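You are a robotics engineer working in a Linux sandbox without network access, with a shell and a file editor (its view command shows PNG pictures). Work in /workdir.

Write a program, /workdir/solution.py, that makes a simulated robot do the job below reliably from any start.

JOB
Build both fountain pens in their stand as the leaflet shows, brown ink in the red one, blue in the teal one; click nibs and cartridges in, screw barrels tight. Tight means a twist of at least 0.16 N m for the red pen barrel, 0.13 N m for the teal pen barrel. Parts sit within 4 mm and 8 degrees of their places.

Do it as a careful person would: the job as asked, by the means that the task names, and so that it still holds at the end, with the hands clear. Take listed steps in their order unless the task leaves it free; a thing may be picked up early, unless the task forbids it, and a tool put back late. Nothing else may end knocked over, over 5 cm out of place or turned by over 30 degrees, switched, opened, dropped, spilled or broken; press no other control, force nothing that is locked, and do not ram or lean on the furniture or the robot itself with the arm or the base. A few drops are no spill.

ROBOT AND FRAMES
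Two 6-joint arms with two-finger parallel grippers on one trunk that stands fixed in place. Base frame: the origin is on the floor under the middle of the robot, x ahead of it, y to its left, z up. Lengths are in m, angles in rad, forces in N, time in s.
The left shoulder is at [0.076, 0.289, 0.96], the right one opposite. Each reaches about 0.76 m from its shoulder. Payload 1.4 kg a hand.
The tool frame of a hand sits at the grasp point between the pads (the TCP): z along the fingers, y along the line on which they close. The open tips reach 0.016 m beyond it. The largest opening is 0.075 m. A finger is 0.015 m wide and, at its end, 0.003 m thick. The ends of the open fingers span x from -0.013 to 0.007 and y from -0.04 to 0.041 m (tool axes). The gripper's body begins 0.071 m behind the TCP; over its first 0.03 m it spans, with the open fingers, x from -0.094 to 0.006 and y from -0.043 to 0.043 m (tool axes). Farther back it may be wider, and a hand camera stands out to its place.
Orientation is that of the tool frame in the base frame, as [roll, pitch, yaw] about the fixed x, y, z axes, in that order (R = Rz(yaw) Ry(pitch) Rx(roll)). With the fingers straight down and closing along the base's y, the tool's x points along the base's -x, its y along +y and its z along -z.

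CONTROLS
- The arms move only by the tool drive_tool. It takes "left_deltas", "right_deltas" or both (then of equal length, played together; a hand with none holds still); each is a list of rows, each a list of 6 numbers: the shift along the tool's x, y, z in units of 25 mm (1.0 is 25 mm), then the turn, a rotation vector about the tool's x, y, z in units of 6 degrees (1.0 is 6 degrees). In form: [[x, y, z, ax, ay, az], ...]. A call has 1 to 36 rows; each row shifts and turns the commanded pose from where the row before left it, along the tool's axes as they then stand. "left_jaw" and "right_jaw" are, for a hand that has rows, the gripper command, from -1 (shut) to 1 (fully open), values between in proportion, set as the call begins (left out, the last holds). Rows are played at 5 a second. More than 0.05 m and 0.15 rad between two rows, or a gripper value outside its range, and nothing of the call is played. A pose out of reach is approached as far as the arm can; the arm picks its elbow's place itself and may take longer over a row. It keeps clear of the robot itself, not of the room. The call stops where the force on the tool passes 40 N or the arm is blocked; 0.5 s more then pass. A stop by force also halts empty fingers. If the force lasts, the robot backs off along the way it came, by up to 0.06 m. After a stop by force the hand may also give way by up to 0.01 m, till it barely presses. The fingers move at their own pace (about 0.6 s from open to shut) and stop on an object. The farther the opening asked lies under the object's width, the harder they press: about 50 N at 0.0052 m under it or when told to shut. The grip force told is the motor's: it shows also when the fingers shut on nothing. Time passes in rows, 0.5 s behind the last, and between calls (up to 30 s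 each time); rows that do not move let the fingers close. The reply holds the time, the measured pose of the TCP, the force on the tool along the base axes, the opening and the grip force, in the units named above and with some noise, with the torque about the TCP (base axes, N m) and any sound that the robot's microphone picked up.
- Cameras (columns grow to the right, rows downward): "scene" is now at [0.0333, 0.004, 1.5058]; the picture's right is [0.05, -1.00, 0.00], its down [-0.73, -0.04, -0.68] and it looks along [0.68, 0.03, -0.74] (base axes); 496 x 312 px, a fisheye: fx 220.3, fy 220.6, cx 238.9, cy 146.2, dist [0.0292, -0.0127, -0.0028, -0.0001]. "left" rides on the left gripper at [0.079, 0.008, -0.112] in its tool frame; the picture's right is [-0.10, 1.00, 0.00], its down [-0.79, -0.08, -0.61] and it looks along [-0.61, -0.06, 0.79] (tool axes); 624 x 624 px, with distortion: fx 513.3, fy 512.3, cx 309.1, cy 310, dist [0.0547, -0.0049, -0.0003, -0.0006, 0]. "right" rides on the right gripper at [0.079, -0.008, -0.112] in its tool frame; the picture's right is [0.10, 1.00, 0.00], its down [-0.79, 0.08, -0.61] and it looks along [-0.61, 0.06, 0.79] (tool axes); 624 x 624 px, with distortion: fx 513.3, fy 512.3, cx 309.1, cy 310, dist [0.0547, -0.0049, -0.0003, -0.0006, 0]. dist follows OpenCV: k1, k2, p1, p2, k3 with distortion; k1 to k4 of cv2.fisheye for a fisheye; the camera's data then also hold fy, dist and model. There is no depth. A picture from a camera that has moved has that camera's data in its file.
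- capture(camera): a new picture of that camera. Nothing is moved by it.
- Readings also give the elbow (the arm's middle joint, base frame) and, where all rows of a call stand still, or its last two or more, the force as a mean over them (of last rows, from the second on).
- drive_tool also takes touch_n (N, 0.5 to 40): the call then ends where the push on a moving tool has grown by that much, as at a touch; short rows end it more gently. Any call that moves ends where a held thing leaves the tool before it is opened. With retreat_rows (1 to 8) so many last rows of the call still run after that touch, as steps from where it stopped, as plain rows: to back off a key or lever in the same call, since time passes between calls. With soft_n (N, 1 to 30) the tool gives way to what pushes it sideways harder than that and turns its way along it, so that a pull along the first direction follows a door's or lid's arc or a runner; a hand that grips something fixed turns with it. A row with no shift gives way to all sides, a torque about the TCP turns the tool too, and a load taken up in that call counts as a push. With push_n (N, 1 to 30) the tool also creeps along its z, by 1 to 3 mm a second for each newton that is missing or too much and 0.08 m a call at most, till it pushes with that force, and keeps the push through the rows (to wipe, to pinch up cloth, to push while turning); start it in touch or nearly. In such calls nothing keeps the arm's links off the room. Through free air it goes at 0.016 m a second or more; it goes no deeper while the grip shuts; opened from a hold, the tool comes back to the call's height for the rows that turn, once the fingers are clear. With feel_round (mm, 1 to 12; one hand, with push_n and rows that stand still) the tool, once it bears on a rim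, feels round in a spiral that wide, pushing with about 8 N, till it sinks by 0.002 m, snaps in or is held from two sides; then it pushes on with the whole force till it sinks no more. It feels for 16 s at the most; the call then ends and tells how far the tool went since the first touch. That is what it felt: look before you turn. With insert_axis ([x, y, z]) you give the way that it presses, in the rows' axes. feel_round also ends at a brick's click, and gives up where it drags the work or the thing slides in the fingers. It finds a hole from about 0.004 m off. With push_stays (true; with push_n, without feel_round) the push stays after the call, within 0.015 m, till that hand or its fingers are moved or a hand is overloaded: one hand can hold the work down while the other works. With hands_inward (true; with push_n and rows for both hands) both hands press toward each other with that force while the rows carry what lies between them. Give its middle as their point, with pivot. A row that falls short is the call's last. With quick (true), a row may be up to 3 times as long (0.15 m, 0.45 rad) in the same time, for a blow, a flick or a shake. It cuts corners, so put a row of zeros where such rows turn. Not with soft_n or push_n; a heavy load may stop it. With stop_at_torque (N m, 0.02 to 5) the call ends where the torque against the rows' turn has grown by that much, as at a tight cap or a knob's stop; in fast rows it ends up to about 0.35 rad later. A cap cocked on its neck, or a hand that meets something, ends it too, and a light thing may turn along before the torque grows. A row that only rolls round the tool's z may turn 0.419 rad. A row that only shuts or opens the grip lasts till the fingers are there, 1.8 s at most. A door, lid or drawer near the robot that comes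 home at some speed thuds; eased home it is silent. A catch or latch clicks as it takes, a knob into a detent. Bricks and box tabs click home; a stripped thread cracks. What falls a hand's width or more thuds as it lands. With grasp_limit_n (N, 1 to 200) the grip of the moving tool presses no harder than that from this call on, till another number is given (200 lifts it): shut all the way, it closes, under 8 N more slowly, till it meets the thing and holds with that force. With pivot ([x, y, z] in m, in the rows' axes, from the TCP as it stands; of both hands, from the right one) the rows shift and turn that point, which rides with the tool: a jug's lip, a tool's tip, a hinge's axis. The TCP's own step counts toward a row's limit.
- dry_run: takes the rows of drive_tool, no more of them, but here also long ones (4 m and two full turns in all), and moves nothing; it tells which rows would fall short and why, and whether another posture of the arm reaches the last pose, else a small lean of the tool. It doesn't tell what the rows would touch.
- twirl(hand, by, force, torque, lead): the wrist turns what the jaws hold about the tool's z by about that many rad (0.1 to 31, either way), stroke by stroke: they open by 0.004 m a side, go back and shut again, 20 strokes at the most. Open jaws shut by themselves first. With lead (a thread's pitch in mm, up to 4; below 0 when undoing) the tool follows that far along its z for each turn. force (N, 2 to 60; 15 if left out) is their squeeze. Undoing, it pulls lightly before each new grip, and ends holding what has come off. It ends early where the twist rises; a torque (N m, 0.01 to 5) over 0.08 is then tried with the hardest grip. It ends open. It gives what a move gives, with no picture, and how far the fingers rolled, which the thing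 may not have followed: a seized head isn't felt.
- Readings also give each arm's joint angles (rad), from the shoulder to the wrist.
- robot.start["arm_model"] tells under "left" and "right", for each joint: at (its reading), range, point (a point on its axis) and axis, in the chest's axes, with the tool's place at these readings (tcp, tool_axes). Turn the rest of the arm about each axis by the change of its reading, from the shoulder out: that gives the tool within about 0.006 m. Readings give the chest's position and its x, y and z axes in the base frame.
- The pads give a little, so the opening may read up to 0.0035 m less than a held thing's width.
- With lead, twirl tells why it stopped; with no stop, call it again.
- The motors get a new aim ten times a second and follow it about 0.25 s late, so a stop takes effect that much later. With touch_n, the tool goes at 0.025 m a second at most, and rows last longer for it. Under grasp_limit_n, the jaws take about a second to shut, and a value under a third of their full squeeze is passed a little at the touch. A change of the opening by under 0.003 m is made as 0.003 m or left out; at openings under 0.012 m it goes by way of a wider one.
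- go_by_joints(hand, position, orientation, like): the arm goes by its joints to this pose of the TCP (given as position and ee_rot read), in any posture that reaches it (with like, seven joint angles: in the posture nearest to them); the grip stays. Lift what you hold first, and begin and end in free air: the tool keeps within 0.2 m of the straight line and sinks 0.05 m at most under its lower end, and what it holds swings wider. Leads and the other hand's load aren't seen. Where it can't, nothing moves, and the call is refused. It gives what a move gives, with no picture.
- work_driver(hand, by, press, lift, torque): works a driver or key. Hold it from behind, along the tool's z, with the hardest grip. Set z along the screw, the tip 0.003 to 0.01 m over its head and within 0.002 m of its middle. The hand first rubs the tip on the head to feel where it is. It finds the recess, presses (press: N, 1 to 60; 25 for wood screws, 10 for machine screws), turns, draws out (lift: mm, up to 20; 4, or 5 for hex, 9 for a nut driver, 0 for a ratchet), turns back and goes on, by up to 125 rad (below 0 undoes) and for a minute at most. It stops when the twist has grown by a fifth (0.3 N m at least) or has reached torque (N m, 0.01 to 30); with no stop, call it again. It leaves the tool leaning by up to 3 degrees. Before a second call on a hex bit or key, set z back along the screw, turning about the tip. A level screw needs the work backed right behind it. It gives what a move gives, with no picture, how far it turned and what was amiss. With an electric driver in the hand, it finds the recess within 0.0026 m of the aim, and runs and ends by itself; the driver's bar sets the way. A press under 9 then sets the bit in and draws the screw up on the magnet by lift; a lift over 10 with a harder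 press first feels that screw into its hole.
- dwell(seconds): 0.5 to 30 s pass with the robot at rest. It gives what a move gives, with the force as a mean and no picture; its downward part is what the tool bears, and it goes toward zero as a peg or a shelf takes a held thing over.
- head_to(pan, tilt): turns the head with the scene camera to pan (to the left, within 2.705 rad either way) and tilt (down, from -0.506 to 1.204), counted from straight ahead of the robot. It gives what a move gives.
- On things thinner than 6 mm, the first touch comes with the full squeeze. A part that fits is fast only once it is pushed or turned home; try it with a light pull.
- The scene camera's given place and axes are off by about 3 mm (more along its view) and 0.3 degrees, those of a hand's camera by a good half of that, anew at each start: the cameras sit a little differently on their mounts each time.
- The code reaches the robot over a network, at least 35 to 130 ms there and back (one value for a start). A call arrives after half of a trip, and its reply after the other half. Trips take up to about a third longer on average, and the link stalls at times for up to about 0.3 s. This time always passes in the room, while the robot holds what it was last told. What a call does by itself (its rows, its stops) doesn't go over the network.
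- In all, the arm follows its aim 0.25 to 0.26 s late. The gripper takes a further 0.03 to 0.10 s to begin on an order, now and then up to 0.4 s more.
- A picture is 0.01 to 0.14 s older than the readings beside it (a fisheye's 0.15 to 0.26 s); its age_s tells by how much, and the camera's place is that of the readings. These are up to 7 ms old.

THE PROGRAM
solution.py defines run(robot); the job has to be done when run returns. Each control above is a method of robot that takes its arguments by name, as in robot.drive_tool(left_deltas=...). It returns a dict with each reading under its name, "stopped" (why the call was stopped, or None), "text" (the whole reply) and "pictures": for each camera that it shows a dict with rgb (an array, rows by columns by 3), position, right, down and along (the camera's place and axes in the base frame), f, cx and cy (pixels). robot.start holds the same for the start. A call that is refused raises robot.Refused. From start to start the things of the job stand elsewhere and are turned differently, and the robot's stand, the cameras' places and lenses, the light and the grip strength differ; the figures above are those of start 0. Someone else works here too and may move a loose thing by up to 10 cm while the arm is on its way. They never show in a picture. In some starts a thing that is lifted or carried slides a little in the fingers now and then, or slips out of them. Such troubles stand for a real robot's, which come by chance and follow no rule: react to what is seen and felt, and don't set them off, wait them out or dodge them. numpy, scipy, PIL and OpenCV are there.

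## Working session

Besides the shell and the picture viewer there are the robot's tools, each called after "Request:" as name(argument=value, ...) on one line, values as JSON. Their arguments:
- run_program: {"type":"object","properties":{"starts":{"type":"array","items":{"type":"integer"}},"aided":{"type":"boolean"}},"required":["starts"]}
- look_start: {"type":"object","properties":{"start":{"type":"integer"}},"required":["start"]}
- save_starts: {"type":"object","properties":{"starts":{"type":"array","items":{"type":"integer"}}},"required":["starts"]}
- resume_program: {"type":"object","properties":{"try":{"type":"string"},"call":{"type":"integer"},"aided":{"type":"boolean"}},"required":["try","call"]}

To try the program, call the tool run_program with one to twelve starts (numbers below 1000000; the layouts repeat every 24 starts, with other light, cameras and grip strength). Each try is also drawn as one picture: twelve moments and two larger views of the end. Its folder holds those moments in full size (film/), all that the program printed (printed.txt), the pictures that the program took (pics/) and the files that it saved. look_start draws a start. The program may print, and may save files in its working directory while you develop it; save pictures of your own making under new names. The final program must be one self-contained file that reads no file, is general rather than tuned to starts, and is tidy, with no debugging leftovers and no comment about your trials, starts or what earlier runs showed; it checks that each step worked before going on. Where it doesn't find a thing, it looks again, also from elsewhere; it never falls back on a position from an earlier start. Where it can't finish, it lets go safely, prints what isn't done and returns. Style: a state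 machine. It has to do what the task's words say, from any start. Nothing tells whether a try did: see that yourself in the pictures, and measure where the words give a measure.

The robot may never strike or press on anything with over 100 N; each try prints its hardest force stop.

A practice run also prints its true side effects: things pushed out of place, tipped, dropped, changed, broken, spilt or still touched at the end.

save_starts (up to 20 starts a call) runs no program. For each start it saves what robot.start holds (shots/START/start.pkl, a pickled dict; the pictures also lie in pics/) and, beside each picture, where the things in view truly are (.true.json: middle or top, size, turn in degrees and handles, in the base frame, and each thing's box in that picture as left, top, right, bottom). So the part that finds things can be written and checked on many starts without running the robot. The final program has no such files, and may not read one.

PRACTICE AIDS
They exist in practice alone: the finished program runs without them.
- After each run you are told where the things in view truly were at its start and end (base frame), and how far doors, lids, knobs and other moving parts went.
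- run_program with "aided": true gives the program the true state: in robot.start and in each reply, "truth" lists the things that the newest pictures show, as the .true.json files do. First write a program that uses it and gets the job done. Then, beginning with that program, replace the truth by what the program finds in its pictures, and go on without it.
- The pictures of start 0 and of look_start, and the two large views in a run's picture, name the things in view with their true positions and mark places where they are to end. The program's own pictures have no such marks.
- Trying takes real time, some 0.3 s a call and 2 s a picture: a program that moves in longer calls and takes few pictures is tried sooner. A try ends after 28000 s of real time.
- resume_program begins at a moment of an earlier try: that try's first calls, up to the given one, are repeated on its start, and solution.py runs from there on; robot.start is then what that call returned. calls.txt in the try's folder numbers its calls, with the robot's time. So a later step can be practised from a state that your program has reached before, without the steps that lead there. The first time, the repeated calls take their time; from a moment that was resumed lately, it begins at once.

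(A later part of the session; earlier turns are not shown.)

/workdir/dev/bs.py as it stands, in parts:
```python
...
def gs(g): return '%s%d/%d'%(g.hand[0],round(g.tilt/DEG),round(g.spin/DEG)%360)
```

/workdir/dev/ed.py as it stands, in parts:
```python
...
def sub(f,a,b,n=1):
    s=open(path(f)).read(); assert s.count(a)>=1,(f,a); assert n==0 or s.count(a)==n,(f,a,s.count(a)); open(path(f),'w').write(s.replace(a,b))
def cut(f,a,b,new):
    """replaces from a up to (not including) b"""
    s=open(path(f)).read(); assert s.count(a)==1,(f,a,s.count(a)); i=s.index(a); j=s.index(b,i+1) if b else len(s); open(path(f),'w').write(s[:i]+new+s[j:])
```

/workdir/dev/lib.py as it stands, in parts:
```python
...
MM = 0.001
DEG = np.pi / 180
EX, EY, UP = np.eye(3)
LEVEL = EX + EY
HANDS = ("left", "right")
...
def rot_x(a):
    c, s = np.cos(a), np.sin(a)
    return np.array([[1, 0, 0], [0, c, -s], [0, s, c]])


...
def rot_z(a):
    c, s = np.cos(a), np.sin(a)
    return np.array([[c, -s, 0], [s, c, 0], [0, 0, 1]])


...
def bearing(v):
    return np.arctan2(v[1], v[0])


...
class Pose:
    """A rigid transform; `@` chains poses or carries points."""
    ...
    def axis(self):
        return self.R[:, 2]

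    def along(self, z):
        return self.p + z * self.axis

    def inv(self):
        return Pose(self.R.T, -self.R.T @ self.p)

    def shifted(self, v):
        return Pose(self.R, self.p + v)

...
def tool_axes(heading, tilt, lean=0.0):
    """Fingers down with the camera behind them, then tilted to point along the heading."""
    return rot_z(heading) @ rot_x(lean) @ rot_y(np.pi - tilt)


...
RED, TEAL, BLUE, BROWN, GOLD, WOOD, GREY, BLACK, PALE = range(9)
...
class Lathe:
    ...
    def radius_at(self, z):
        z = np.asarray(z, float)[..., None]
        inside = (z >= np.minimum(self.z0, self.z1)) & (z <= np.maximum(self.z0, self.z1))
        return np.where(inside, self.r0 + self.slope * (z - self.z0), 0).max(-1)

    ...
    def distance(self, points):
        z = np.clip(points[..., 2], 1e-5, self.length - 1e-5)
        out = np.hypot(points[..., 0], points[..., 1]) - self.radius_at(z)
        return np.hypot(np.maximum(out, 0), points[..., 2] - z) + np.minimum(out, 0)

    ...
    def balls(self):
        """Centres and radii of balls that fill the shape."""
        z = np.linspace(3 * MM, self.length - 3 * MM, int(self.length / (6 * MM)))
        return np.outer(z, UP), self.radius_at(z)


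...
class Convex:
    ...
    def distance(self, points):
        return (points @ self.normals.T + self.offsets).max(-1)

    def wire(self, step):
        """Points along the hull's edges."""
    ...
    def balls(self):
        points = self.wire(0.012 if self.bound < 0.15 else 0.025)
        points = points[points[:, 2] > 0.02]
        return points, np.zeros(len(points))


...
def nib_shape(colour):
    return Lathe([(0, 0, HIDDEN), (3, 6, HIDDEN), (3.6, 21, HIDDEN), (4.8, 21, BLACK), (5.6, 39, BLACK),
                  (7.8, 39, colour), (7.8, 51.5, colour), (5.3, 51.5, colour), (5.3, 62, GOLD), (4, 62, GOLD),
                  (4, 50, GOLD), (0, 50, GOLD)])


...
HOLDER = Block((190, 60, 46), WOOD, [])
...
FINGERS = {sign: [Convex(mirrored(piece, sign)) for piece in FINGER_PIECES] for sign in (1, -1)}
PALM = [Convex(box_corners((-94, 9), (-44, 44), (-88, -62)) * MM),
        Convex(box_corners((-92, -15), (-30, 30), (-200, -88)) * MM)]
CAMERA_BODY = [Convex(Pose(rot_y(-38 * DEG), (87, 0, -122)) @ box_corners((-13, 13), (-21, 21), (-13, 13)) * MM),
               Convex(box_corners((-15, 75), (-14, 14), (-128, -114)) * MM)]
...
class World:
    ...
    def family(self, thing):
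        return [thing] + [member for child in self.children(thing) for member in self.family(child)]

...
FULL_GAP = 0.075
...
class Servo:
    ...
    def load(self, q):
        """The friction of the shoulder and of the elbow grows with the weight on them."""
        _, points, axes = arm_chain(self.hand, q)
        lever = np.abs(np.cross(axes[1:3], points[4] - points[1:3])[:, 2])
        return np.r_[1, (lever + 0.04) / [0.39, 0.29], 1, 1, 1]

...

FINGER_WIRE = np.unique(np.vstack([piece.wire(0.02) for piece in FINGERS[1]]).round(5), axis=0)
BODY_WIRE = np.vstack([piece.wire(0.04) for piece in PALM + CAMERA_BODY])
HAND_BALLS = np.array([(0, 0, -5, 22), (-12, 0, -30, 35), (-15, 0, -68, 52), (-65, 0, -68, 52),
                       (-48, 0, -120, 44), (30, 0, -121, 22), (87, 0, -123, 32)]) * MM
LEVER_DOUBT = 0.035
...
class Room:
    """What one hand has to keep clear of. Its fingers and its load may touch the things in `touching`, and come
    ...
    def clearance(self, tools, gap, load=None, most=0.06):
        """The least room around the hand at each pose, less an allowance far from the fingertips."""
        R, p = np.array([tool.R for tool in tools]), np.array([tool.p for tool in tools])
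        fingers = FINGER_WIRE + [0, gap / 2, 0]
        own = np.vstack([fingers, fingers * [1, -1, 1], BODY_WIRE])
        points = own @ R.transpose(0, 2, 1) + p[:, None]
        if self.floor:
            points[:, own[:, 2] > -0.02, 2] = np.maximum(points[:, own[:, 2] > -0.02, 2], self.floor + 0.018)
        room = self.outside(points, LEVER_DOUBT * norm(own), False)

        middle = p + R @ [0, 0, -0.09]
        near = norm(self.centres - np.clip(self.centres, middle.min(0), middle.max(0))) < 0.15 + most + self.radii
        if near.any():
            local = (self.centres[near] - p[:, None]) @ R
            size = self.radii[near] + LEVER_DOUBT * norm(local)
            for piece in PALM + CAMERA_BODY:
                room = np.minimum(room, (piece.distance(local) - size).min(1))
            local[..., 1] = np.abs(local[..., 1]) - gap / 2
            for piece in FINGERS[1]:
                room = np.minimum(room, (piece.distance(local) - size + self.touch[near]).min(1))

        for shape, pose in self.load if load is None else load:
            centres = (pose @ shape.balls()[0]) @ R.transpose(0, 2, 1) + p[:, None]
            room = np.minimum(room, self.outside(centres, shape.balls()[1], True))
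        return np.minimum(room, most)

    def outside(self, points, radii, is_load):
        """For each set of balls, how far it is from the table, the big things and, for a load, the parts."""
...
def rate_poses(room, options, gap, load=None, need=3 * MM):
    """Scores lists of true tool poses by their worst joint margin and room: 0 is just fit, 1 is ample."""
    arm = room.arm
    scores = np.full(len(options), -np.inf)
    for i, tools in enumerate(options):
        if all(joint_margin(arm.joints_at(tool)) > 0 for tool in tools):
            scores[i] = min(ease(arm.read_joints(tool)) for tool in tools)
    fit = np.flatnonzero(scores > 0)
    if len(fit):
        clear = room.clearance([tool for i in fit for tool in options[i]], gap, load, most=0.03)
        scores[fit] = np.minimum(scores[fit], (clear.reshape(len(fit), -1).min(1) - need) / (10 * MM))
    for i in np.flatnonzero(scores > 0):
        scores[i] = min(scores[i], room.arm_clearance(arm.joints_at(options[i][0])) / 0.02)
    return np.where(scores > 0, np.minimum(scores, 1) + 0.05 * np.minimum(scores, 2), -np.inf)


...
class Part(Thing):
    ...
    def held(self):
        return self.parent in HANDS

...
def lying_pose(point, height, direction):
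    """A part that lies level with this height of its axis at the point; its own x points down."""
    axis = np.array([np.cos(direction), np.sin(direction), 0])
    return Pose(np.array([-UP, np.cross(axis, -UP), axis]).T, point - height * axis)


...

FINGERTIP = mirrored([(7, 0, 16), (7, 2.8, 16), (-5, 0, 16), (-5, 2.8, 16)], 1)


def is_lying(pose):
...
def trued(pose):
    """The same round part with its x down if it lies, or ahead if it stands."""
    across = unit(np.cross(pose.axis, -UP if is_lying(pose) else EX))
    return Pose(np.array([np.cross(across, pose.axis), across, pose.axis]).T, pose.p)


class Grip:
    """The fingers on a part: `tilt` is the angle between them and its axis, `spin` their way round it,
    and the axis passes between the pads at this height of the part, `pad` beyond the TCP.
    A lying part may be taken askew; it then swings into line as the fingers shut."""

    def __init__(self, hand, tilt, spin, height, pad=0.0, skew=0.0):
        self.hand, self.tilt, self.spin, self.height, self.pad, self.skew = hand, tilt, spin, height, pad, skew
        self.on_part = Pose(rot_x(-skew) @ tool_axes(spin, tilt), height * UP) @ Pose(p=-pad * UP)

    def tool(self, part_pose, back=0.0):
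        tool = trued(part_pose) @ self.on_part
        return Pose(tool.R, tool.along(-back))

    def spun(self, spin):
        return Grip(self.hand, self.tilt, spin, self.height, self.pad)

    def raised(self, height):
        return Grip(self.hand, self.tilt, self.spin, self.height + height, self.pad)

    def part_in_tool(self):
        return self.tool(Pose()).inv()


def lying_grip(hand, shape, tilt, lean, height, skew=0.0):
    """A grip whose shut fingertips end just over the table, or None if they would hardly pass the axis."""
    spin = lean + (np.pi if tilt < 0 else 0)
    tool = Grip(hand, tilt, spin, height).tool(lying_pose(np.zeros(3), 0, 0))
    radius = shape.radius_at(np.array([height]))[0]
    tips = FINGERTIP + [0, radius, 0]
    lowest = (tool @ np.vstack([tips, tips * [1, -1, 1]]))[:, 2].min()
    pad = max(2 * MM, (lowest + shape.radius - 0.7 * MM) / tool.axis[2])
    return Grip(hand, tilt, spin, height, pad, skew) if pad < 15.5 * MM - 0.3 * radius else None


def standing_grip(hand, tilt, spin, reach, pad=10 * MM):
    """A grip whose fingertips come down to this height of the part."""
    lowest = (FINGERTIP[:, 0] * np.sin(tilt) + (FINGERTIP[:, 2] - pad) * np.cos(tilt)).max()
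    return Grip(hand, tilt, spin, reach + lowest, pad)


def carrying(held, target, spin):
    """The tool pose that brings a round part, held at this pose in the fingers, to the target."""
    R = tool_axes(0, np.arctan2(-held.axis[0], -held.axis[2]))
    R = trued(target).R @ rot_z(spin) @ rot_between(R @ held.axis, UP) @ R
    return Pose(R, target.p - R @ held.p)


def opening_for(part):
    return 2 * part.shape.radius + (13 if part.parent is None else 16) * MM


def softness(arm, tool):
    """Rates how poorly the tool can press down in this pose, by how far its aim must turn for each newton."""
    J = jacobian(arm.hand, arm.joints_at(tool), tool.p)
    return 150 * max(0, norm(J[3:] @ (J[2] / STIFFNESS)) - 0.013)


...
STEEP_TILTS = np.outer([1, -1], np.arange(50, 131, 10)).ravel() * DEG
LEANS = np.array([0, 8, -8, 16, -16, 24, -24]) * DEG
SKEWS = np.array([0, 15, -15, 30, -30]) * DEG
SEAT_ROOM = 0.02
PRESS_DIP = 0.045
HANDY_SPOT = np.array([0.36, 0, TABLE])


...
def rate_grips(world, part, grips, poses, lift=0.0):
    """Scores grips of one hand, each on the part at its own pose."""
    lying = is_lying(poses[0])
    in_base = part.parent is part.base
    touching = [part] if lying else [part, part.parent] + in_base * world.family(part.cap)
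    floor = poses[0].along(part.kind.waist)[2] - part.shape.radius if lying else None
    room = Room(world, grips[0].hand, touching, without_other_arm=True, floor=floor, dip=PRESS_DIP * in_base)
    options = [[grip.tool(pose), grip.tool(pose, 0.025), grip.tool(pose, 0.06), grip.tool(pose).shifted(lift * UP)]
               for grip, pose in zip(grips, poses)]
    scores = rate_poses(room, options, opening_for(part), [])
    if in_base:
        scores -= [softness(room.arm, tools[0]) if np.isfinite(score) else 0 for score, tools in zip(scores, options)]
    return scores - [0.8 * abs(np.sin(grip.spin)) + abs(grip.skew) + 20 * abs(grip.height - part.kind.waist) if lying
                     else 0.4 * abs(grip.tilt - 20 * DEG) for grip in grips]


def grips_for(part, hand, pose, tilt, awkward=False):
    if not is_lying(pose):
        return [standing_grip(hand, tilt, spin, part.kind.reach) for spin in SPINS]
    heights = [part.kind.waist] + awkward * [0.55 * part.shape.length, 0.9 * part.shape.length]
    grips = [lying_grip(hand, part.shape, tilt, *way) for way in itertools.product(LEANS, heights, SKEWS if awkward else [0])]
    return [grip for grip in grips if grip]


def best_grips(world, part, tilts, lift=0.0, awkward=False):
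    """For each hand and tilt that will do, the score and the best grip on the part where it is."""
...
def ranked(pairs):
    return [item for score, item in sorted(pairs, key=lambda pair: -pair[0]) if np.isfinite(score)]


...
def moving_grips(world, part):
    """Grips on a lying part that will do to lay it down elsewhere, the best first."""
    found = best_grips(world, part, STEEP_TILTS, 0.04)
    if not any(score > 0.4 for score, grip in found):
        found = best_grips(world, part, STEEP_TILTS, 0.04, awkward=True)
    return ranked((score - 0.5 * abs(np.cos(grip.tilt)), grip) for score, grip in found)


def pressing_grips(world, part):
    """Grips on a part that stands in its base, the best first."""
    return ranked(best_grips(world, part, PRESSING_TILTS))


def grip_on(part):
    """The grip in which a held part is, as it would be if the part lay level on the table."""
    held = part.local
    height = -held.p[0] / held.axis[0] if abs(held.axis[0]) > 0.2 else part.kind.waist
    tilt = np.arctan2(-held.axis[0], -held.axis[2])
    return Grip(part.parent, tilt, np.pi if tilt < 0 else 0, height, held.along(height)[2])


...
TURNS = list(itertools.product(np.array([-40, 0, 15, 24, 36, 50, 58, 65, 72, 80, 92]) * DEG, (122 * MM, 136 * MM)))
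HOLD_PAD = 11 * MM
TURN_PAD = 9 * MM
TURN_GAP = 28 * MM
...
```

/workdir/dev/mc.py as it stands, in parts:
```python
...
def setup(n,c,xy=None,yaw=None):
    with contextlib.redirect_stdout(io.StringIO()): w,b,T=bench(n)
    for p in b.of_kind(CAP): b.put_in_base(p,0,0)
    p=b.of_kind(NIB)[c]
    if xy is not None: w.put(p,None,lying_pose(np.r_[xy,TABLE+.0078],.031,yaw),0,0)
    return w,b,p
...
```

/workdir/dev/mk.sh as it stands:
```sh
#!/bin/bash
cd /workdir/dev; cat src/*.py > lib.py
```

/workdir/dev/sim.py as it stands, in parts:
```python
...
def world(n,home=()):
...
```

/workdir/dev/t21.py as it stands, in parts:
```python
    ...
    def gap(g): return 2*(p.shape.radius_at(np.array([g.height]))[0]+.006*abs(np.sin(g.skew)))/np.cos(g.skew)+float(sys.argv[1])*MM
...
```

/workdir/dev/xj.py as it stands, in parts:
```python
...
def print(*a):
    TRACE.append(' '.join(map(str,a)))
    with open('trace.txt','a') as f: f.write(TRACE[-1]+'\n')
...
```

```bash
cd /workdir/dev; cat tw.py | head -30; grep -n "plan\|stroke\|barrel" /workdir/runs/033_start11/printed.txt | sed -n 1,200p | awk '{ if ($1 ~ /stroke/) printf "%s/%s/%s ", $2,$3,$4; else print "\n" substr($0,1,110)}'; cat xj.py
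```

```text
"""tw.py RUN colour : per stroke, true turn of the barrel against the nib"""
from st import *
import sys,re
run,c=sys.argv[1:3]; L,shots=data.load(run); L=[l for l in L if l[0]!='note']; last={}; prev=None; out=[]; tot=0
look=0
for l in open(f'/workdir/runs/{run}/trace.txt'):
    m=re.match(r'  look (\d+)',l)
    if m: look=int(m[1])
    m=re.match(r'== (\w+) (\w+)',l)
    if m: cur=m[2]
    if l.startswith('plan') and cur==c: out.append('\n'+re.sub(r'(\.\d{3})\d+',r'\1',l.strip())+'\n')
    m=re.match(r'stroke (\d+) (\d+) (\S+) +(\S+) (\S+)',l)
    if m and cur==c:
        def yaws(n):
            try: b=truth(run,n,c+' barrel'); k=min((truth(run,n,c+' '+x) for x in('nib section','cap')),key=lambda t:t[3]); return b,truth(run,n,c+' nib section')
            except KeyError: return None,None
        b,n=yaws(look); b2,n2=yaws(look+1)
        if b2 is None: continue
        d=lambda a,b:(a-b+180)%360-180
        db,dn=d(b[1],b2[1]),d(n[1],n2[1]); tot+=db-dn
        out.append('%d/%d:%s '%(db,dn,m[3][:4]))
print(''.join(out),'total',tot)
import pickle,time,traceback
np.set_printoptions(precision=2,suppress=True,linewidth=170)
import builtins
TRACE=[]
def print(*a):
    TRACE.append(' '.join(map(str,a)))
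    with open('trace.txt','a') as f: f.write(TRACE[-1]+'\n')
DONE=[]; LOOSE=[]; STOP=None
class Dev(Job):
    def __init__(s,robot):
        s.robot=robot; s.n=0; s.dump=[]; s.states={}; s.truth={}; s.shim=True; s.t0=time.process_time()
        Job.__init__(s,robot)
        for name in('survey','choose','find','pick','insert','check','press','hold','reach','let_go','lay','set_down','recover','finish'):
            def wrap_(f,name=name):
                def g():
                    if name!='choose': print('== %s %s  call %d t %.0f cpu %.0f'%(name,s.part.name if s.part else '',s.calls(),s.rig.reply['t'],time.process_time()-s.t0))
                    if STOP and STOP(s,name): raise KeyboardInterrupt
                    r=f()
                    if name=='survey' and s.shim: s.apply_shim()
                    return r
                return g
            setattr(s,name,wrap_(getattr(s,name)))
    def calls(s): return len([1 for l in s.robot.L if l[0] not in('note','start')])
    def apply_shim(s):
        s.shim=False
        for p in s.bench.parts:
            if p.name in DONE: s.bench.put_in_base(p,0,.1*MM); p.done=p.clicked=p.tight=True
            if p.name in LOOSE: s.bench.put_in_base(p,p.kind.loose,3*MM)
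        for t in s.world.things: print('   ',t.name,s.world.pose(t).p*1000,'%.0f'%(bearing(s.world.pose(t).R[:,2 if t.parent is None and isinstance(t,Part) else 0])/DEG))
    def pack(s):
        w=s.world; b=s.bench; names={id(t):t.name for t in w.things}
        for i,h in enumerate(b.holders):
            names[id(h)]='holder%d'%i
            for c in w.children(h):
                if c.name=='peg': names[id(c)]='peg%d'%i
        P=lambda p:(p.R,p.p)
        return dict(cov=w.cov.copy(),arms={h:(a.values.copy(),a.q,a.lash,a.gap,P(a.mount),a.mount_known) for h,a in w.arms.items()},
            things=[(names[id(t)],t.parent if t.parent is None or isinstance(t.parent,str) else names.get(id(t.parent),t.parent.name),P(t.local),t.pivot,t.slot) for t in w.things],
            slots={p.name:p.slot for p in b.parts},scenery=[P(p) for _,p in w.scenery],part=s.part and s.part.name,call=s.calls(),
            parts={p.name:(p.done,p.clicked,p.troubles,p.holder and b.holders.index(p.holder)) for p in b.parts})
    def tr(s):
        for l in s.robot.L[-6:]:
            for t in l[2].get('truth',[]): s.truth[t['name']]=t
    def tell(s,*names):
        s.tr(); return ' '.join('%s'%(t and (t['centre'],t['yaw'],t['tilt']),) for n in names for t in[s.truth.get(n)])
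    def look(s,h):
        w=s.world; T0=w.tool(h); s.states[s.n+1]=s.pack(); seen=Job.look(s,h); s.states[s.n+1]['pic']=s.robot.pics(); T1=w.tool(h); s.n+=1; v=s.view
        print('  look',s.n,h[0],'d',((T1.p-T0.p)/MM).round(1),' '.join('%s:%d'%(''.join(x[:3] for x in k.name.split()[:2]),100*k.share) for k in seen))
        im=np.clip(v.image[:,:,::-1],0,255).astype(np.uint8).copy(); e=w.edges(v,w.things)
        if len(e):
            sh,f=v.find_edges(e,2.0)
            for u,d,k in zip(e.uv,sh,f): cv2.circle(im,tuple(np.round(u*8).astype(int)),6,(0,255,0) if k and abs(d)<1.3 else (255,0,255),-1,cv2.LINE_AA,3)
        im=im[::-1,::-1].copy(); cv2.putText(im,'%d %s'%(s.n,h),(5,25),0,0.8,(0,255,255),2); cv2.imwrite('o%03d.jpg'%s.n,im)
        s.dump.append((s.n,h,s.calls(),w.eye(v).R,w.eye(v).p,[(k.name,w.pose(k).R,w.pose(k).p,getattr(k,'share',0) if seen.get(k) else 0) for k in w.things],{a:(w.tool(a).R,w.tool(a).p,s.rig.gap(a)) for a in HANDS}))
        return seen
def main(robot):
    job=JOB(robot)
    try: job.run()
    except KeyboardInterrupt: print('stopped')
    except Exception: print(traceback.format_exc())
    finally: builtins.print(job.troubles,'troubles;',TRACE[-1][-300:]); pickle.dump(job.dump,open('dump.pkl','wb')); pickle.dump(job.states,open('states.pkl','wb'))
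JOB=Dev
```

```bash
cd /workdir/dev; cat > t22.py <<'E'
import sys,re,glob
for f in sorted(glob.glob('/workdir/runs/03[0-9]_*/trace.txt'))+sorted(glob.glob('/workdir/runs/02[89]_*/trace.txt')):
    o=[]
    for l in open(f):
        if l.startswith('plan'): o.append('\n  '+' '.join(x[:5] for x in l.split()[1:])+': ')
        m=re.match(r'stroke (\d+) (\d+) (\S+)',l)
        if m: o.append('%d '%round(100*float(m[3])))
        if 'barrel:' in l: o.append('['+l.split(':')[1].strip()[:22]+']')
    if o: print(f.split('/')[3],''.join(o))
E
python3 t22.py
```

```text
030_start11 
  right -28.0 270.0 0.059 92.0 340.0 0.064 70.0: 8 6 10 9 9 13 10 10 18 12 12 16 12 14 13 24 28 27 36 38 
030_start12 
  left -55.0 80.0 0.059 50.0 110.0 0.064 100.0: 14 11 11 10 13 9 12 11 12 10 23 43 40 
  left -36.0 80.0 0.059 80.0 80.0 0.064 50.0: 8 14 8 10 13 10 9 9 10 10 9 9 11 7 7 7 7 8 10 10 11 33 30 
030_start3 
  right -45.0 290.0 0.059 72.0 0.0 0.049 70.0: 11 6 9 9 12 9 10 10 11 10 11 10 8 9 11 31 24 24 23 35 33 
  right 68.0 90.0 0.059 50.0 290.0 0.064 40.0: 7 7 13 10 15 14 15 14 14 15 12 15 13 16 16 16 12 13 18 17 14 17 18 19 14 20 20 14 15 18 22 17 28 43 45 
033_start11 
  left 71.0 300.0 0.059 65.0 80.0 0.064 29.99: 29 25 29 24 21 27 25 23 26 28 28 25 29 26 26 23 28 29 24 29 27 28 [the right arm does not]
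  left 71.0 310.0 0.059 65.0 80.0 0.064 20.0: 19 27 22 29 24 21 26 23 27 20 23 26 21 27 22 24 22 20 28 21 26 23 28 25 21 27 20 21 24 [the right arm does not]
  left 71.0 310.0 0.059 72.0 80.0 0.064 29.99: 32 26 28 
  right -28.0 270.0 0.059 92.0 340.0 0.064 70.0: 9 10 12 12 14 11 11 14 14 10 12 13 12 13 13 22 28 32 36 35 [it is tight, but not d]
  left 71.0 270.0 0.059 50.0 90.0 0.064 70.0: 24 30 31 [it is tight, but not d]
  right -28.0 270.0 0.047 92.0 340.0 0.064 70.0: 25 30 27 26 29 [it is tight, but not d]
  left 71.0 280.0 0.059 50.0 90.0 0.064 40.0: 35 29 32 [it is tight, but not d]
  right -28.0 270.0 0.047 92.0 330.0 0.064 59.99: [the red cap is not to ]
  right -28.0 270.0 0.047 92.0 330.0 0.064 59.99: 20 26 20 24 23 33 36 [it is tight, but not d]
  left 68.0 270.0 0.059 65.0 80.0 0.064 40.0: 30 35 37 
033_start16 
  right -45.0 290.0 0.059 80.0 20.0 0.064 100.0: 10 9 11 10 11 11 10 8 9 10 30 29 
033_start19 
  left -45.0 80.0 0.059 72.0 110.0 0.049 100.0: 8 11 13 10 11 7 9 9 10 9 24 28 24 28 
033_start23 
  left -55.0 59.99 0.059 50.0 90.0 0.064 100.0: 10 9 7 10 12 6 9 9 7 9 27 34 
029_start0 
  left -28.0 90.0 0.059 80.0 90.0 0.064 80.0: [the right arm finds no]
  left -28.0 90.0 0.047 80.0 80.0 0.049 59.99: 8 8 8 9 6 11 8 9 11 10 9 6 6 6 8 6 11 23 48 28 54 
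  right -36.0 270.0 0.059 80.0 0.0 0.064 40.0: 7 4 10 8 6 5 4 5 3 8 5 7 7 5 8 9 9 8 8 10 10 7 10 10 9 12 26 48 [the left arm does not ][the left arm does not ]
  right -28.0 270.0 0.059 80.0 350.0 0.064 40.0: 34 32 
029_start17 
  right 71.0 59.99 0.059 80.0 320.0 0.064 40.0: 14 16 18 14 23 13 14 18 21 19 18 20 22 16 17 18 20 18 17 21 19 21 19 20 21 19 17 19 20 21 26 19 19 31 34 32 
029_start7 
  left -36.0 70.0 0.059 80.0 90.0 0.049 100.0: 10 11 17 14 16 15 16 18 22 20 21 27 46 48 
```

```bash
cd /workdir/dev; cat ed.py; grep -n "\.pad\|opening_for\|\.skew\|STEEP_TILTS\|awkward" src/*.py | grep -v "^src/h_grips" ; sed -n 1,185p src/b1_shapes.py | grep -n "class \|def \|\"\"\"" ; cat pl3.py; grep -n "def hand_over" -A14 src/d_world.py; grep -n "def constrain" -A14 src/d_world.py;  grep -n "def doubt" -A10 src/d_world.py; grep -n "def put" -A16 src/d_world.py
```

```text
import glob
def path(f): return glob.glob('/workdir/dev/src/'+f.replace('.py','')+'*.py')[0]
def sub(f,a,b,n=1):
    s=open(path(f)).read(); assert s.count(a)>=1,(f,a); assert n==0 or s.count(a)==n,(f,a,s.count(a)); open(path(f),'w').write(s.replace(a,b))
def cut(f,a,b,new):
    """replaces from a up to (not including) b"""
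    s=open(path(f)).read(); assert s.count(a)==1,(f,a,s.count(a)); i=s.index(a); j=s.index(b,i+1) if b else len(s); open(path(f),'w').write(s[:i]+new+s[j:])
src/d_world.py:105:                self.measure(np.pad(row, (arm.slot.start, len(self.cov) - arm.slot.stop)), 0, 7 * MM)
src/d_world.py:113:            self.cov = np.pad(self.cov, (0, 6))
src/d_world.py:189:        self.cov = np.pad(cov, (0, len(self.cov) - len(cov)))
src/j_job.py:439:        self.go(hand, grip.tool(pose, back), grip.tool(pose), alone, gap=gap or opening_for(part) + 8 * MM)
src/j_job.py:452:            rig.slide(hand, grip.tool(world.pose(part), back), gap=gap or opening_for(part))
src/j_job.py:528:        part.local = part.local.turned(rot_z(grip.skew), part.local.along(grip.height))
src/j_job.py:533:        world.doubt(part, 0.3 * grip.skew, 0.005 * grip.skew)
9:class Lathe:
10:    """A solid of revolution about z, from a profile of (radius, height in mm, colour up to there)."""
12:    def __init__(self, profile):
24:    def radius_at(self, z):
29:    def colour_at(self, z):
34:    def area_of(self, colour):
35:        """How much of the side view has this colour."""
38:    def cast(self, eye, rays):
39:        """Distance to the first surface along each ray, and the colour there."""
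57:    def edges(self, eye, step):
58:        """Points and tangents of the outline and the rims, as seen from the eye."""
78:    def distance(self, points):
84:    def balls(self):
85:        """Centres and radii of balls that fill the shape."""
90:def circle(centre, radius, step):
95:class Convex:
96:    """The hull of some corners."""
98:    def __init__(self, corners, colour=HIDDEN):
106:    def cast(self, eye, rays):
114:    def distance(self, points):
117:    def wire(self, step):
118:        """Points along the hull's edges."""
127:    def skin(self, step):
128:        """Points all over the hull."""
138:    def balls(self):
144:def box_corners(x, y, z):
148:class Block(Convex):
149:    """A box on the table; its top bears discs of (x, radius in mm, colour), later ones uppermost."""
151:    def __init__(self, size, colour, discs):
157:    def cast(self, eye, rays):
165:    def edges(self, eye, step):
166:        """The top's rim, the upright edges and the discs; the foot is lost in its shadow."""
181:    def distance(self, points):
import os; os.environ['OMP_NUM_THREADS']='1'
from bs import *
import sys,time
for n in map(int,sys.argv[1:]):
    w,b,T=bench(n); s='%2d'%n
    for p in b.parts:
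        if p.kind is not BARREL: b.put_in_base(p,0,0)
    for p in sorted(b.of_kind(BARREL),key=lambda p:-p.cap.place(w).p[0]):
        b.put_in_base(p,0,0); g=screwing_plans(w,p.cap)
        s+=' | '+('%s@%d,%s@%d,%d(%d)'%(gs(g[0].hold),round(g[0].hold.height/MM),gs(g[0].turn),round(g[0].turn.height/MM),round(g[0].angle/DEG),len(g)) if g else '**NONE**')
    print(s,flush=True)
123:    def hand_over(self, thing, parent, pivot=None):
124-        """Gives a thing another parent, keeping its pose and what is known about it."""
125-        pose, frame = self.pose(thing), self.pose(parent)
126-        twist = self.twist(thing) - self.twist(parent)
127-        if pivot is not None:
128-            thing.pivot = pivot * UP
129-        change = np.eye(len(self.cov))
130-        change[thing.slot] = np.vstack([frame.R.T @ twist[:3],
131-                                        frame.R.T @ (twist[3:] - skew(pose @ thing.pivot) @ twist[:3])])
132-        self.cov = change @ self.cov @ change.T + 1e-14 * np.eye(len(self.cov))
133-        thing.parent, thing.local = parent, frame.inv() @ pose
134-
135-    def constrain(self, thing, height, direction, value, sigma):
136-        """Tells the filter where a point of a thing's axis lies along a direction of its parent."""
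137-        point = thing.local.along(height)
135:    def constrain(self, thing, height, direction, value, sigma):
136-        """Tells the filter where a point of a thing's axis lies along a direction of its parent."""
137-        point = thing.local.along(height)
138-        h = np.zeros(len(self.cov))
139-        h[thing.slot] = np.r_[np.cross(point - thing.local @ thing.pivot, direction), direction]
140-        self.measure(h, value - point @ direction, sigma)
141-
142-    def measure(self, h, surprise, sigma):
143-        gain = self.cov @ h / (h @ self.cov @ h + sigma ** 2)
144-        self.cov = self.cov - np.outer(gain, h @ self.cov)
145-        self.correct(gain * surprise)
146-
147-    def forget(self, thing):
148-        if thing in self.things:
149-            self.things.remove(thing)
120:    def doubt(self, thing, turn, shift):
121-        self.cov[thing.slot, thing.slot] += np.diag(np.r_[turn * np.ones(3), shift * np.ones(3)] ** 2 + 1e-12)
122-
123-    def hand_over(self, thing, parent, pivot=None):
124-        """Gives a thing another parent, keeping its pose and what is known about it."""
125-        pose, frame = self.pose(thing), self.pose(parent)
126-        twist = self.twist(thing) - self.twist(parent)
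127-        if pivot is not None:
128-            thing.pivot = pivot * UP
129-        change = np.eye(len(self.cov))
130-        change[thing.slot] = np.vstack([frame.R.T @ twist[:3],
--
315:    def doubt_in_pixels(self, edges):
316-        some = edges.motion[::max(1, len(edges) // 20)].reshape(-1, len(self.cov))
317-        return np.sqrt(((some @ self.cov) * some).sum(1).max())
318-
319-    def search(self, view, edges):
320-        """The change of the filter's values, within their doubt, that best lays the edges on their colours."""
321-        edges = edges.where(slice(None, None, max(1, len(edges) // 160)))
322-        root = np.linalg.cholesky(self.cov + 1e-16 * np.eye(len(self.cov)))
323-        moves, sizes, ways = np.linalg.svd(edges.motion.reshape(-1, len(root)) @ root, full_matrices=False)
324-        k = int(np.clip((sizes / np.sqrt(len(edges)) > 0.7).sum(), 2, 7))
325-        moves = moves[:, :k] * sizes[:k]
109:    def put(self, thing, parent, local, turn, shift, pivot=0.0):
110-        """Sets a thing's pose afresh; its doubts are about the parent's axes, at a height on its own axis."""
111-        if thing.slot is None:
112-            thing.slot = slice(len(self.cov), len(self.cov) + 6)
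113-            self.cov = np.pad(self.cov, (0, 6))
114-        if thing not in self.things:
115-            self.things.append(thing)
116-        thing.parent, thing.local, thing.pivot = parent, local, pivot * UP
117-        self.cov[thing.slot, :] = self.cov[:, thing.slot] = 0
118-        self.doubt(thing, turn, shift)
119-
120-    def doubt(self, thing, turn, shift):
121-        self.cov[thing.slot, thing.slot] += np.diag(np.r_[turn * np.ones(3), shift * np.ones(3)] ** 2 + 1e-12)
122-
123-    def hand_over(self, thing, parent, pivot=None):
124-        """Gives a thing another parent, keeping its pose and what is known about it."""
125-        pose, frame = self.pose(thing), self.pose(parent)
```

```bash
cd /workdir/dev; cat > e1.py <<'E'
from ed import *
# clearance with a gap per pose
sub('f1','''FINGER_WIRE = np.unique(np.vstack([piece.wire(0.02) for piece in FINGERS[1]]).round(5), axis=0)
BODY_WIRE = np.vstack([piece.wire(0.04) for piece in PALM + CAMERA_BODY])
''','''FINGER_WIRE = np.unique(np.vstack([piece.wire(0.02) for piece in FINGERS[1]]).round(5), axis=0)
HAND_WIRE = np.vstack([FINGER_WIRE, FINGER_WIRE * [1, -1, 1]] + [piece.wire(0.04) for piece in PALM + CAMERA_BODY])
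WIRE_OPENING = np.outer(np.pad(np.repeat([0.5, -0.5], len(FINGER_WIRE)), (0, len(HAND_WIRE) - 2 * len(FINGER_WIRE))), EY)
''')
sub('f1','''        fingers = FINGER_WIRE + [0, gap / 2, 0]
        own = np.vstack([fingers, fingers * [1, -1, 1], BODY_WIRE])
        points = own @ R.transpose(0, 2, 1) + p[:, None]
        if self.floor:
            points[:, own[:, 2] > -0.02, 2] = np.maximum(points[:, own[:, 2] > -0.02, 2], self.floor + 0.018)
''','''        gap, tips = np.reshape(gap, (-1, 1)), HAND_WIRE[:, 2] > -0.02
        own = HAND_WIRE + gap[..., None] * WIRE_OPENING
        points = own @ R.transpose(0, 2, 1) + p[:, None]
        if self.floor:
            points[:, tips, 2] = np.maximum(points[:, tips, 2], self.floor + 0.018)
''')
sub('f1','''        clear = room.clearance([tool for i in fit for tool in options[i]], gap, load, most=0.03)
''','''        gaps = np.broadcast_to(gap, len(options))[fit].repeat(len(options[0]))
        clear = room.clearance([tool for i in fit for tool in options[i]], gaps, load, most=0.03)
''')
cut('h_','class Grip:','def carrying','''class Grip:
    """The fingers on a part: `tilt` is the angle between them and its axis, `spin` their way round it,
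    and this height of the axis lies at the point `pad` of the tool.
    A lying part may be taken askew; it then swings into line as the fingers shut."""

    def __init__(self, hand, tilt, spin, height, pad, skew=0.0):
        self.hand, self.tilt, self.spin, self.height, self.pad, self.skew = hand, tilt, spin, height, pad, skew
        self.on_part = Pose(rot_x(-skew) @ tool_axes(spin, tilt), height * UP) @ Pose(p=-pad)

    def tool(self, part_pose, back=0.0):
        tool = trued(part_pose) @ self.on_part
        return Pose(tool.R, tool.along(-back))

    def spun(self, spin):
        return Grip(self.hand, self.tilt, spin, self.height, self.pad)

    def raised(self, height):
        return Grip(self.hand, self.tilt, self.spin, self.height + height, self.pad)

    def part_in_tool(self):
        return self.tool(Pose()).inv()

    def opening(self, part):
        """How far the fingers open to go round the part."""
        if not self.skew:
            return 2 * part.shape.radius + (13 if part.parent is None else 16) * MM
        centres, radii = part.shape.balls()
        centres = self.part_in_tool() @ centres
        chords = (radii + 6 * MM) ** 2 - np.maximum(0, FINGERS[1][0].distance(centres * [1, 0, 1])) ** 2
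        return 2 * (np.abs(centres[chords > 0, 1]) + np.sqrt(chords[chords > 0])).max()


def lying_grip(hand, shape, tilt, lean, height, skew=0.0):
    """A grip whose shut fingertips end just over the table, or None if they would hardly pass the axis."""
    radius = shape.radius_at(np.array([height]))[0]
    depth = (shape.radius - 0.7 * MM - (radius + FINGERTIP[:, 1].max()) * abs(np.sin(lean))) / np.cos(lean)
    down = np.sign(tilt) * np.array([-np.cos(tilt), 0, np.sin(tilt)])
    corner = FINGERTIP[(FINGERTIP @ down).argmax()] * [1, 0, 1]
    return Grip(hand, tilt, lean + np.pi * (tilt < 0), height, corner - depth * down, skew) if depth > 0.35 * radius else None


def standing_grip(hand, tilt, spin, reach, pad=10 * MM):
    """A grip whose fingertips come down to this height of the part."""
    lowest = (FINGERTIP[:, 0] * np.sin(tilt) + (FINGERTIP[:, 2] - pad) * np.cos(tilt)).max()
    return Grip(hand, tilt, spin, reach + lowest, pad * UP)


''')
cut('h_','def opening_for','def softness','')
sub('h_','scores = rate_poses(room, options, opening_for(part), [])','scores = rate_poses(room, options, [grip.opening(part) for grip in grips], [])')
sub('h_','''LEANS = np.array([0, 8, -8, 16, -16, 24, -24]) * DEG
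SKEWS = np.array([0, 15, -15, 30, -30]) * DEG
''','''AWKWARD_TILTS = np.outer([1, -1], np.arange(35, 146, 5)).ravel() * DEG
LEANS = np.array([0, 8, -8, 16, -16, 24, -24]) * DEG
SKEWS = np.arange(-45, 46, 15) * DEG
''')
sub('h_','[0.55 * part.shape.length, 0.9 * part.shape.length]','[0.5 * part.shape.length, 0.9 * part.shape.length]')
sub('h_','best_grips(world, part, STEEP_TILTS, 0.04, awkward=True)','best_grips(world, part, AWKWARD_TILTS, 0.04, awkward=True)')
sub('h_','''    height = -held.p[0] / held.axis[0] if abs(held.axis[0]) > 0.2 else part.kind.waist
''','''    height = (held.inv() @ (10 * MM * UP))[2]
''')
sub('h_','height, held.along(height)[2])','height, held.along(height))')
sub('h_','''HOLD_PAD = 11 * MM
TURN_PAD = 9 * MM''','''HOLD_PAD = 11 * MM * UP
TURN_PAD = 9 * MM * UP''')
sub('j_','gap=gap or opening_for(part) + 8 * MM','gap=gap or grip.opening(part) + 8 * MM')
sub('j_','gap=gap or opening_for(part))','gap=gap or grip.opening(part))')
E
python3 e1.py; ./mk.sh; cat > t23.py <<'E'
from bs import *
s=nib_shape(RED)
for t in (55,70,90,130,-55,-70,-130):
  for l in (0,24):
    g=lying_grip('left',s,t*DEG,l*DEG,.046); T=g.tool(lying_pose(np.r_[0,0,.0078],0,0)); tips=FINGERTIP+[0,.0078,0]; P=T@np.vstack([tips,tips*[1,-1,1]]); print(t,l,(g.pad/MM).round(1),(P[P[:,2].argmin()]/MM).round(1))
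E
python3 t23.py
```

```text
55 0 [-0.9  0.  10.2] [46.   7.8  0.7]
55 24 [-3.2  0.  13.5] [46.  -8.4  0.7]
70 0 [-2.6  0.   9.3] [46.   7.8  0.7]
70 24 [-4.   0.  13.1] [46.  -8.4  0.7]
90 0 [7.  0.  8.9] [46.   7.8  0.7]
90 24 [ 7.   0.  12.9] [46.  -8.4  0.7]
130 0 [ 2.4  0.  10.6] [46.   7.8  0.7]
130 24 [ 5.   0.  13.7] [46.  -8.4  0.7]
-55 0 [ 2.9  0.  10.2] [46.  -7.8  0.7]
-55 24 [ 5.2  0.  13.5] [46.  -8.4  0.7]
-70 0 [4.6 0.  9.3] [46.  -7.8  0.7]
-70 24 [ 6.   0.  13.1] [46.  -8.4  0.7]
-130 0 [-0.4  0.  10.6] [46.   7.8  0.7]
-130 24 [-3.   0.  13.7] [46.  -8.4  0.7]
```

```bash
cd /workdir/dev; cat > e1.py <<'E'
from ed import *
sub('h_','''    corner = FINGERTIP[(FINGERTIP @ down).argmax()] * [1, 0, 1]
    return Grip(hand, tilt, lean + np.pi * (tilt < 0), height, corner - depth * down, skew) if depth > 0.35 * radius else None
''','''    pad = PAD + (((FINGERTIP - PAD) @ down).max() - depth) * down
    return Grip(hand, tilt, lean + np.pi * (tilt < 0), height, pad, skew) if depth > 0.35 * radius else None
''')
sub('h_','''(-5, 2.8, 16)], 1)
''','''(-5, 2.8, 16)], 1)
PAD = 11 * MM * UP
''')
sub('h_','(held.inv() @ (10 * MM * UP))[2]','(held.inv() @ PAD)[2]')
sub('h_','''HOLD_PAD = 11 * MM * UP
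''','')
sub('h_','HOLD_PAD','PAD',0)
E
python3 e1.py; ./mk.sh; python3 t23.py | head -8; (python3 mc.py 0 2 > mc0.txt &  python3 mc.py 1 2 > mc1.txt; wait); cat mc0.txt mc1.txt | sort -n | awk '{ if ($0 ~ /NONE/ || $(NF-1)<0.4 || $1<6 || $(NF-2)!="sk0") print }'
```

```text
55 0 [ 0.1  0.  10.9] [47.2  7.8  0.7]
55 24 [-2.2  0.  14.2] [47.2 -8.4  0.7]
70 0 [ 0.2  0.  10.4] [49.   7.8  0.7]
70 24 [-1.1  0.  14.2] [49.  -8.4  0.7]
90 0 [0.  0.  8.9] [39.   7.8  0.7]
90 24 [-0.   0.  12.9] [39.  -8.4  0.7]
130 0 [ 0.8  0.  11.9] [43.9  7.8  0.7]
130 24 [ 3.4  0.  15. ] [43.9 -8.4  0.7]
0 19 0 [ 711. -147.] -101 r669 [(8, 'leaf'), (145, 'hold')] r-45/204 sk0 0.68 2.8s
1 16 0 [ 700. -152.] 116 r657 [(12, 'leaf'), (188, 'hold')] r140/336 sk-29 0.14 2.9s
2 13 0 [ 635. -209.] 83 r582 [(9, 'hold'), (22, 'leaf')] NONE 4.6s
3 23 0 [ 503. -199.] 70 r454 [(9, 'leaf'), (32, 'hold')] r125/8 sk0 0.68 10.3s
4 16 0 [ 641. -152.] -19 r600 [(31, 'leaf'), (118, 'hold')] r120/24 sk14 1.07 6.3s
5 19 0 [ 625. -132.] -88 r589 [(1, 'leaf'), (61, 'hold')] r80/16 sk0 1.07 0.1s
12 1 0 [ 582. -225.] 163 r528 [(14, 'hold'), (71, 'leaf')] r-90/156 sk0 0.04 8.0s
37 5 0 [545.  67.] 63 r538 [(73, 'leaf'), (74, 'stan')] l90/352 sk0 0.35 9.9s
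47 6 1 [534. 127.] -79 r504 [(27, 'leaf'), (35, 'stan')] l-85/180 sk-14 0.92 9.9s
55 8 0 [ 493. -223.] -167 r440 [(13, 'hold'), (49, 'leaf')] r-90/156 sk0 0.16 8.6s
65 9 1 [281. 306.] 22 r221 [(31, 'hold'), (245, 'stan')] l-110/188 sk29 0.98 10.5s
67 10 0 [ 704. -205.] 32 r651 [(16, 'leaf'), (93, 'hold')] r135/16 sk-14 1.06 3.1s
75 11 1 [504.  74.] 55 r498 [(46, 'stan'), (112, 'hold')] l-90/180 sk0 0.14 11.4s
78 12 0 [ 633. -168.] 167 r588 [(26, 'leaf'), (126, 'hold')] r-70/156 sk14 1.06 6.9s
84 13 0 [ 701. -275.] 172 r641 [(38, 'leaf'), (59, 'hold')] r-50/172 sk14 1.06 3.6s
85 13 0 [ 592. -139.] -35 r556 [(14, 'hold'), (16, 'stan')] r120/352 sk14 0.04 7.3s
86 13 0 [ 718. -249.] -10 r660 [(15, 'leaf'), (68, 'hold')] r135/16 sk14 0.01 3.0s
103 16 0 [ 688. -156.] -57 r645 [(21, 'leaf'), (177, 'hold')] r120/24 sk29 0.97 5.3s
119 19 0 [598. -95.] 112 r576 [(17, 'leaf'), (35, 'hold')] l-45/180 sk0 0.26 7.8s
```

```bash
cd /workdir/dev; cat > e1.py <<'E'
from ed import *
sub('h_','''    return scores - [0.8 * abs(np.sin(grip.spin)) + abs(grip.skew) + 20 * abs(grip.height - part.kind.waist) if lying
                     else 0.4 * abs(grip.tilt - 20 * DEG) for grip in grips]
''','''    if not lying:
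        return scores - [0.4 * abs(grip.tilt - 20 * DEG) for grip in grips]
    oddness = [0.8 * abs(np.sin(grip.spin)) + abs(grip.skew) + 20 * abs(grip.height - part.kind.waist) for grip in grips]
    return np.minimum(scores, 2.5 * scores - 0.6) - oddness
''')
sub('h_','''def pressing_grips''','''def dragging_moves(world, holder, part):
    """Ways to draw a holder a little away from a part: the hand, its pose across the holder, and the shift."""
    pose, moves = world.pose(holder), []
    foot = pose @ (HOLDER.wire(0.02) * LEVEL + 0.012 * UP)
    middle = world.pose(part).along(part.shape.length / 2)
    tools = [pose @ Pose(tool_axes(heading, tilt * DEG), (x, 0, HOLDER.height - 2 * MM))
             for heading in (0, np.pi) for tilt in (0, 20, 40) for x in (-0.07, 0, 0.07)]
    for hand, way in itertools.product(HANDS, (EX, -EX, EY, -EY)):
        room, shift = Room(world, hand, world.family(holder), without_other_arm=True), DRAG * pose.R @ way
        gain = np.diff(HOLDER.distance(pose.inv() @ np.array([middle, middle - shift])))[0] / DRAG
        if gain > 0.5 and room.outside((foot + shift)[None], 0, True)[0] > 3 * MM:
            scores = rate_poses(Room(world, hand, without_other_arm=True),
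                                [[tool, tool.shifted(0.05 * UP)] for tool in tools], FULL_GAP, need=MM)
            moves += [(gain + score, (hand, tool, shift)) for score, tool in zip(scores, tools)]
    return ranked(moves)


def pressing_grips''')
sub('h_','''PRESS_DIP = 0.045
''','''PRESS_DIP = 0.045
DRAG = 0.036
''')
E
python3 e1.py; ./mk.sh; (python3 mc.py 0 2 > mc0.txt &  python3 mc.py 1 2 > mc1.txt; wait); cat mc0.txt mc1.txt | sort -n | awk '{ if ($0 ~ /NONE/ || $(NF-1)<0.4 || $1<6 || $(NF-2)!="sk0") print }'
cat > t24.py <<'E'
from mc import *
C=pickle.load(open('mc.pkl','rb'))
for i in (2,12,55,85):
    w,b,p=setup(*C[i]); m=w.pose(p).p; h=min(b.holders,key=lambda h:HOLDER.distance(w.pose(h).inv()@m)); M=dragging_moves(w,h,p); print(i,len(M))
    if not M: continue
    hand,tool,sh=M[0]; print(hand,(tool.p/MM).round(),tool.axis.round(2),(sh/MM).round())
    for f in (.7,.15,.15):
        h.local=h.local.shifted(f*sh); g=moving_grips(w,p); P=w.pose(p)
        print('  ', '%s h%d sk%d %.2f'%(gs(g[0]),g[0].height/MM,g[0].skew/DEG,rate_grips(w,p,g[:1],[P],.04)[0]+abs(g[0].skew)+.8*abs(np.sin(g[0].spin))+20*abs(g[0].height-p.kind.waist)) if g else 'NONE')
E
python3 t24.py
```

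```text
0 19 0 [ 711. -147.] -101 r669 [(8, 'leaf'), (145, 'hold')] r-45/204 sk0 0.68 2.8s
1 16 0 [ 700. -152.] 116 r657 [(12, 'leaf'), (188, 'hold')] r140/336 sk-29 -0.25 2.9s
2 13 0 [ 635. -209.] 83 r582 [(9, 'hold'), (22, 'leaf')] NONE 4.6s
3 23 0 [ 503. -199.] 70 r454 [(9, 'leaf'), (32, 'hold')] r125/8 sk0 0.68 10.2s
4 16 0 [ 641. -152.] -19 r600 [(31, 'leaf'), (118, 'hold')] r120/24 sk14 1.07 6.3s
5 19 0 [ 625. -132.] -88 r589 [(1, 'leaf'), (61, 'hold')] r80/16 sk0 1.07 0.1s
12 1 0 [ 582. -225.] 163 r528 [(14, 'hold'), (71, 'leaf')] r-90/156 sk0 -0.51 7.9s
37 5 0 [545.  67.] 63 r538 [(73, 'leaf'), (74, 'stan')] l90/352 sk14 0.78 10.1s
47 6 1 [534. 127.] -79 r504 [(27, 'leaf'), (35, 'stan')] l-85/180 sk-14 0.92 10.1s
55 8 0 [ 493. -223.] -167 r440 [(13, 'hold'), (49, 'leaf')] r-80/156 sk0 0.31 8.8s
65 9 1 [281. 306.] 22 r221 [(31, 'hold'), (245, 'stan')] l-110/188 sk29 0.98 10.7s
67 10 0 [ 704. -205.] 32 r651 [(16, 'leaf'), (93, 'hold')] r135/16 sk-14 1.06 3.1s
75 11 1 [504.  74.] 55 r498 [(46, 'stan'), (112, 'hold')] r120/8 sk0 0.25 11.3s
78 12 0 [ 633. -168.] 167 r588 [(26, 'leaf'), (126, 'hold')] r-70/156 sk14 1.06 7.1s
84 13 0 [ 701. -275.] 172 r641 [(38, 'leaf'), (59, 'hold')] r-50/172 sk14 1.06 3.7s
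85 13 0 [ 592. -139.] -35 r556 [(14, 'hold'), (16, 'stan')] r115/352 sk29 0.51 7.1s
86 13 0 [ 718. -249.] -10 r660 [(15, 'leaf'), (68, 'hold')] r140/24 sk14 -0.25 3.1s
103 16 0 [ 688. -156.] -57 r645 [(21, 'leaf'), (177, 'hold')] r120/24 sk29 0.97 5.2s
119 19 0 [598. -95.] 112 r576 [(17, 'leaf'), (35, 'hold')] l-45/180 sk0 0.04 7.6s
2 5
right [ 454. -225.  784.] [ 0.  0. -1.] [-36.  -4.   0.]
   NONE
   NONE
   r135/16 h46 sk-29 0.05
12 6
right [ 452. -141.  784.] [ 0. -0. -1.] [ 8. 35.  0.]
   r-80/172 h46 sk0 1.07
   r-80/180 h46 sk0 1.05
   r-80/180 h46 sk0 1.05
55 6
right [ 375. -179.  784.] [ 0.  0. -1.] [-2. 36.  0.]
   r-90/172 h46 sk0 1.05
   r-80/180 h46 sk0 1.06
   r-90/180 h46 sk0 1.05
85 5
right [ 454. -225.  784.] [ 0.  0. -1.] [  4. -36.   0.]
   r115/0 h46 sk14 1.06
   r115/0 h46 sk14 1.06
   r110/8 h46 sk0 0.56
```

```bash
cd /workdir/dev; cat > t24.py <<'E'
from mc import *
C=pickle.load(open('mc.pkl','rb'))
w,b,p=setup(*C[2]); m=w.pose(p).p; h=min(b.holders,key=lambda h:HOLDER.distance(w.pose(h).inv()@m)); L=h.local; print(w.pose(b.stand).p, bearing(w.pose(b.stand).R[:,0])/DEG,w.scenery[0][1].p)
for a in (90,110,135,160,180,200,225,270)[int(sys.argv[1])::2]:
  for d in (.032,.042):
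    sh=L.R@rot_z(a*DEG)@EX*d; h.local=L; foot=L@(HOLDER.wire(.02)*LEVEL+.012*UP); fr=Room(w,'right',w.family(h),True).outside((foot+sh)[None],0,True)[0]
    h.local=L.shifted(sh); g=moving_grips(w,p); P=w.pose(p)
    print(a,d,'free %.0f'%(fr/MM), '%s h%d sk%d %.2f'%(gs(g[0]),g[0].height/MM,g[0].skew/DEG,rate_grips(w,p,g[:1],[P],.04)[0]+abs(g[0].skew)+.8*abs(np.sin(g[0].spin))+20*abs(g[0].height-p.kind.waist)) if g else 'NONE')
E
python3 t24.py 0 & python3 t24.py 1; wait
```

```text
[ 0.483 -0.077  0.74 ] 159.0 [ 0.768 -0.019  0.74 ]
110 0.032 free 12 r-120/172 h31 sk0 -0.22
110 0.042 free 6 r-115/164 h31 sk0 0.55
160 0.032 free 12 r130/24 h31 sk-45 0.34
160 0.042 free 12 r135/352 h46 sk0 0.53
200 0.032 free 12 r105/336 h55 sk-45 -0.23
200 0.042 free 12 r100/344 h55 sk0 0.40
270 0.032 free 10 r85/336 h55 sk0 0.71
270 0.042 free 9 r85/336 h46 sk0 0.93
[ 0.483 -0.077  0.74 ] 159.0 [ 0.768 -0.019  0.74 ]
90 0.032 free 12 r-90/156 h31 sk45 0.63
90 0.042 free 5 r-95/156 h31 sk29 1.02
135 0.032 free 12 r-100/156 h31 sk29 0.24
135 0.042 free 12 r135/0 h31 sk-14 0.86
180 0.032 free 12 r135/16 h46 sk-29 -0.53
180 0.042 free 12 r130/352 h31 sk0 0.43
225 0.032 free 12 r110/336 h55 sk-45 1.01
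225 0.042 free 12 r110/336 h55 sk-45 1.05
```

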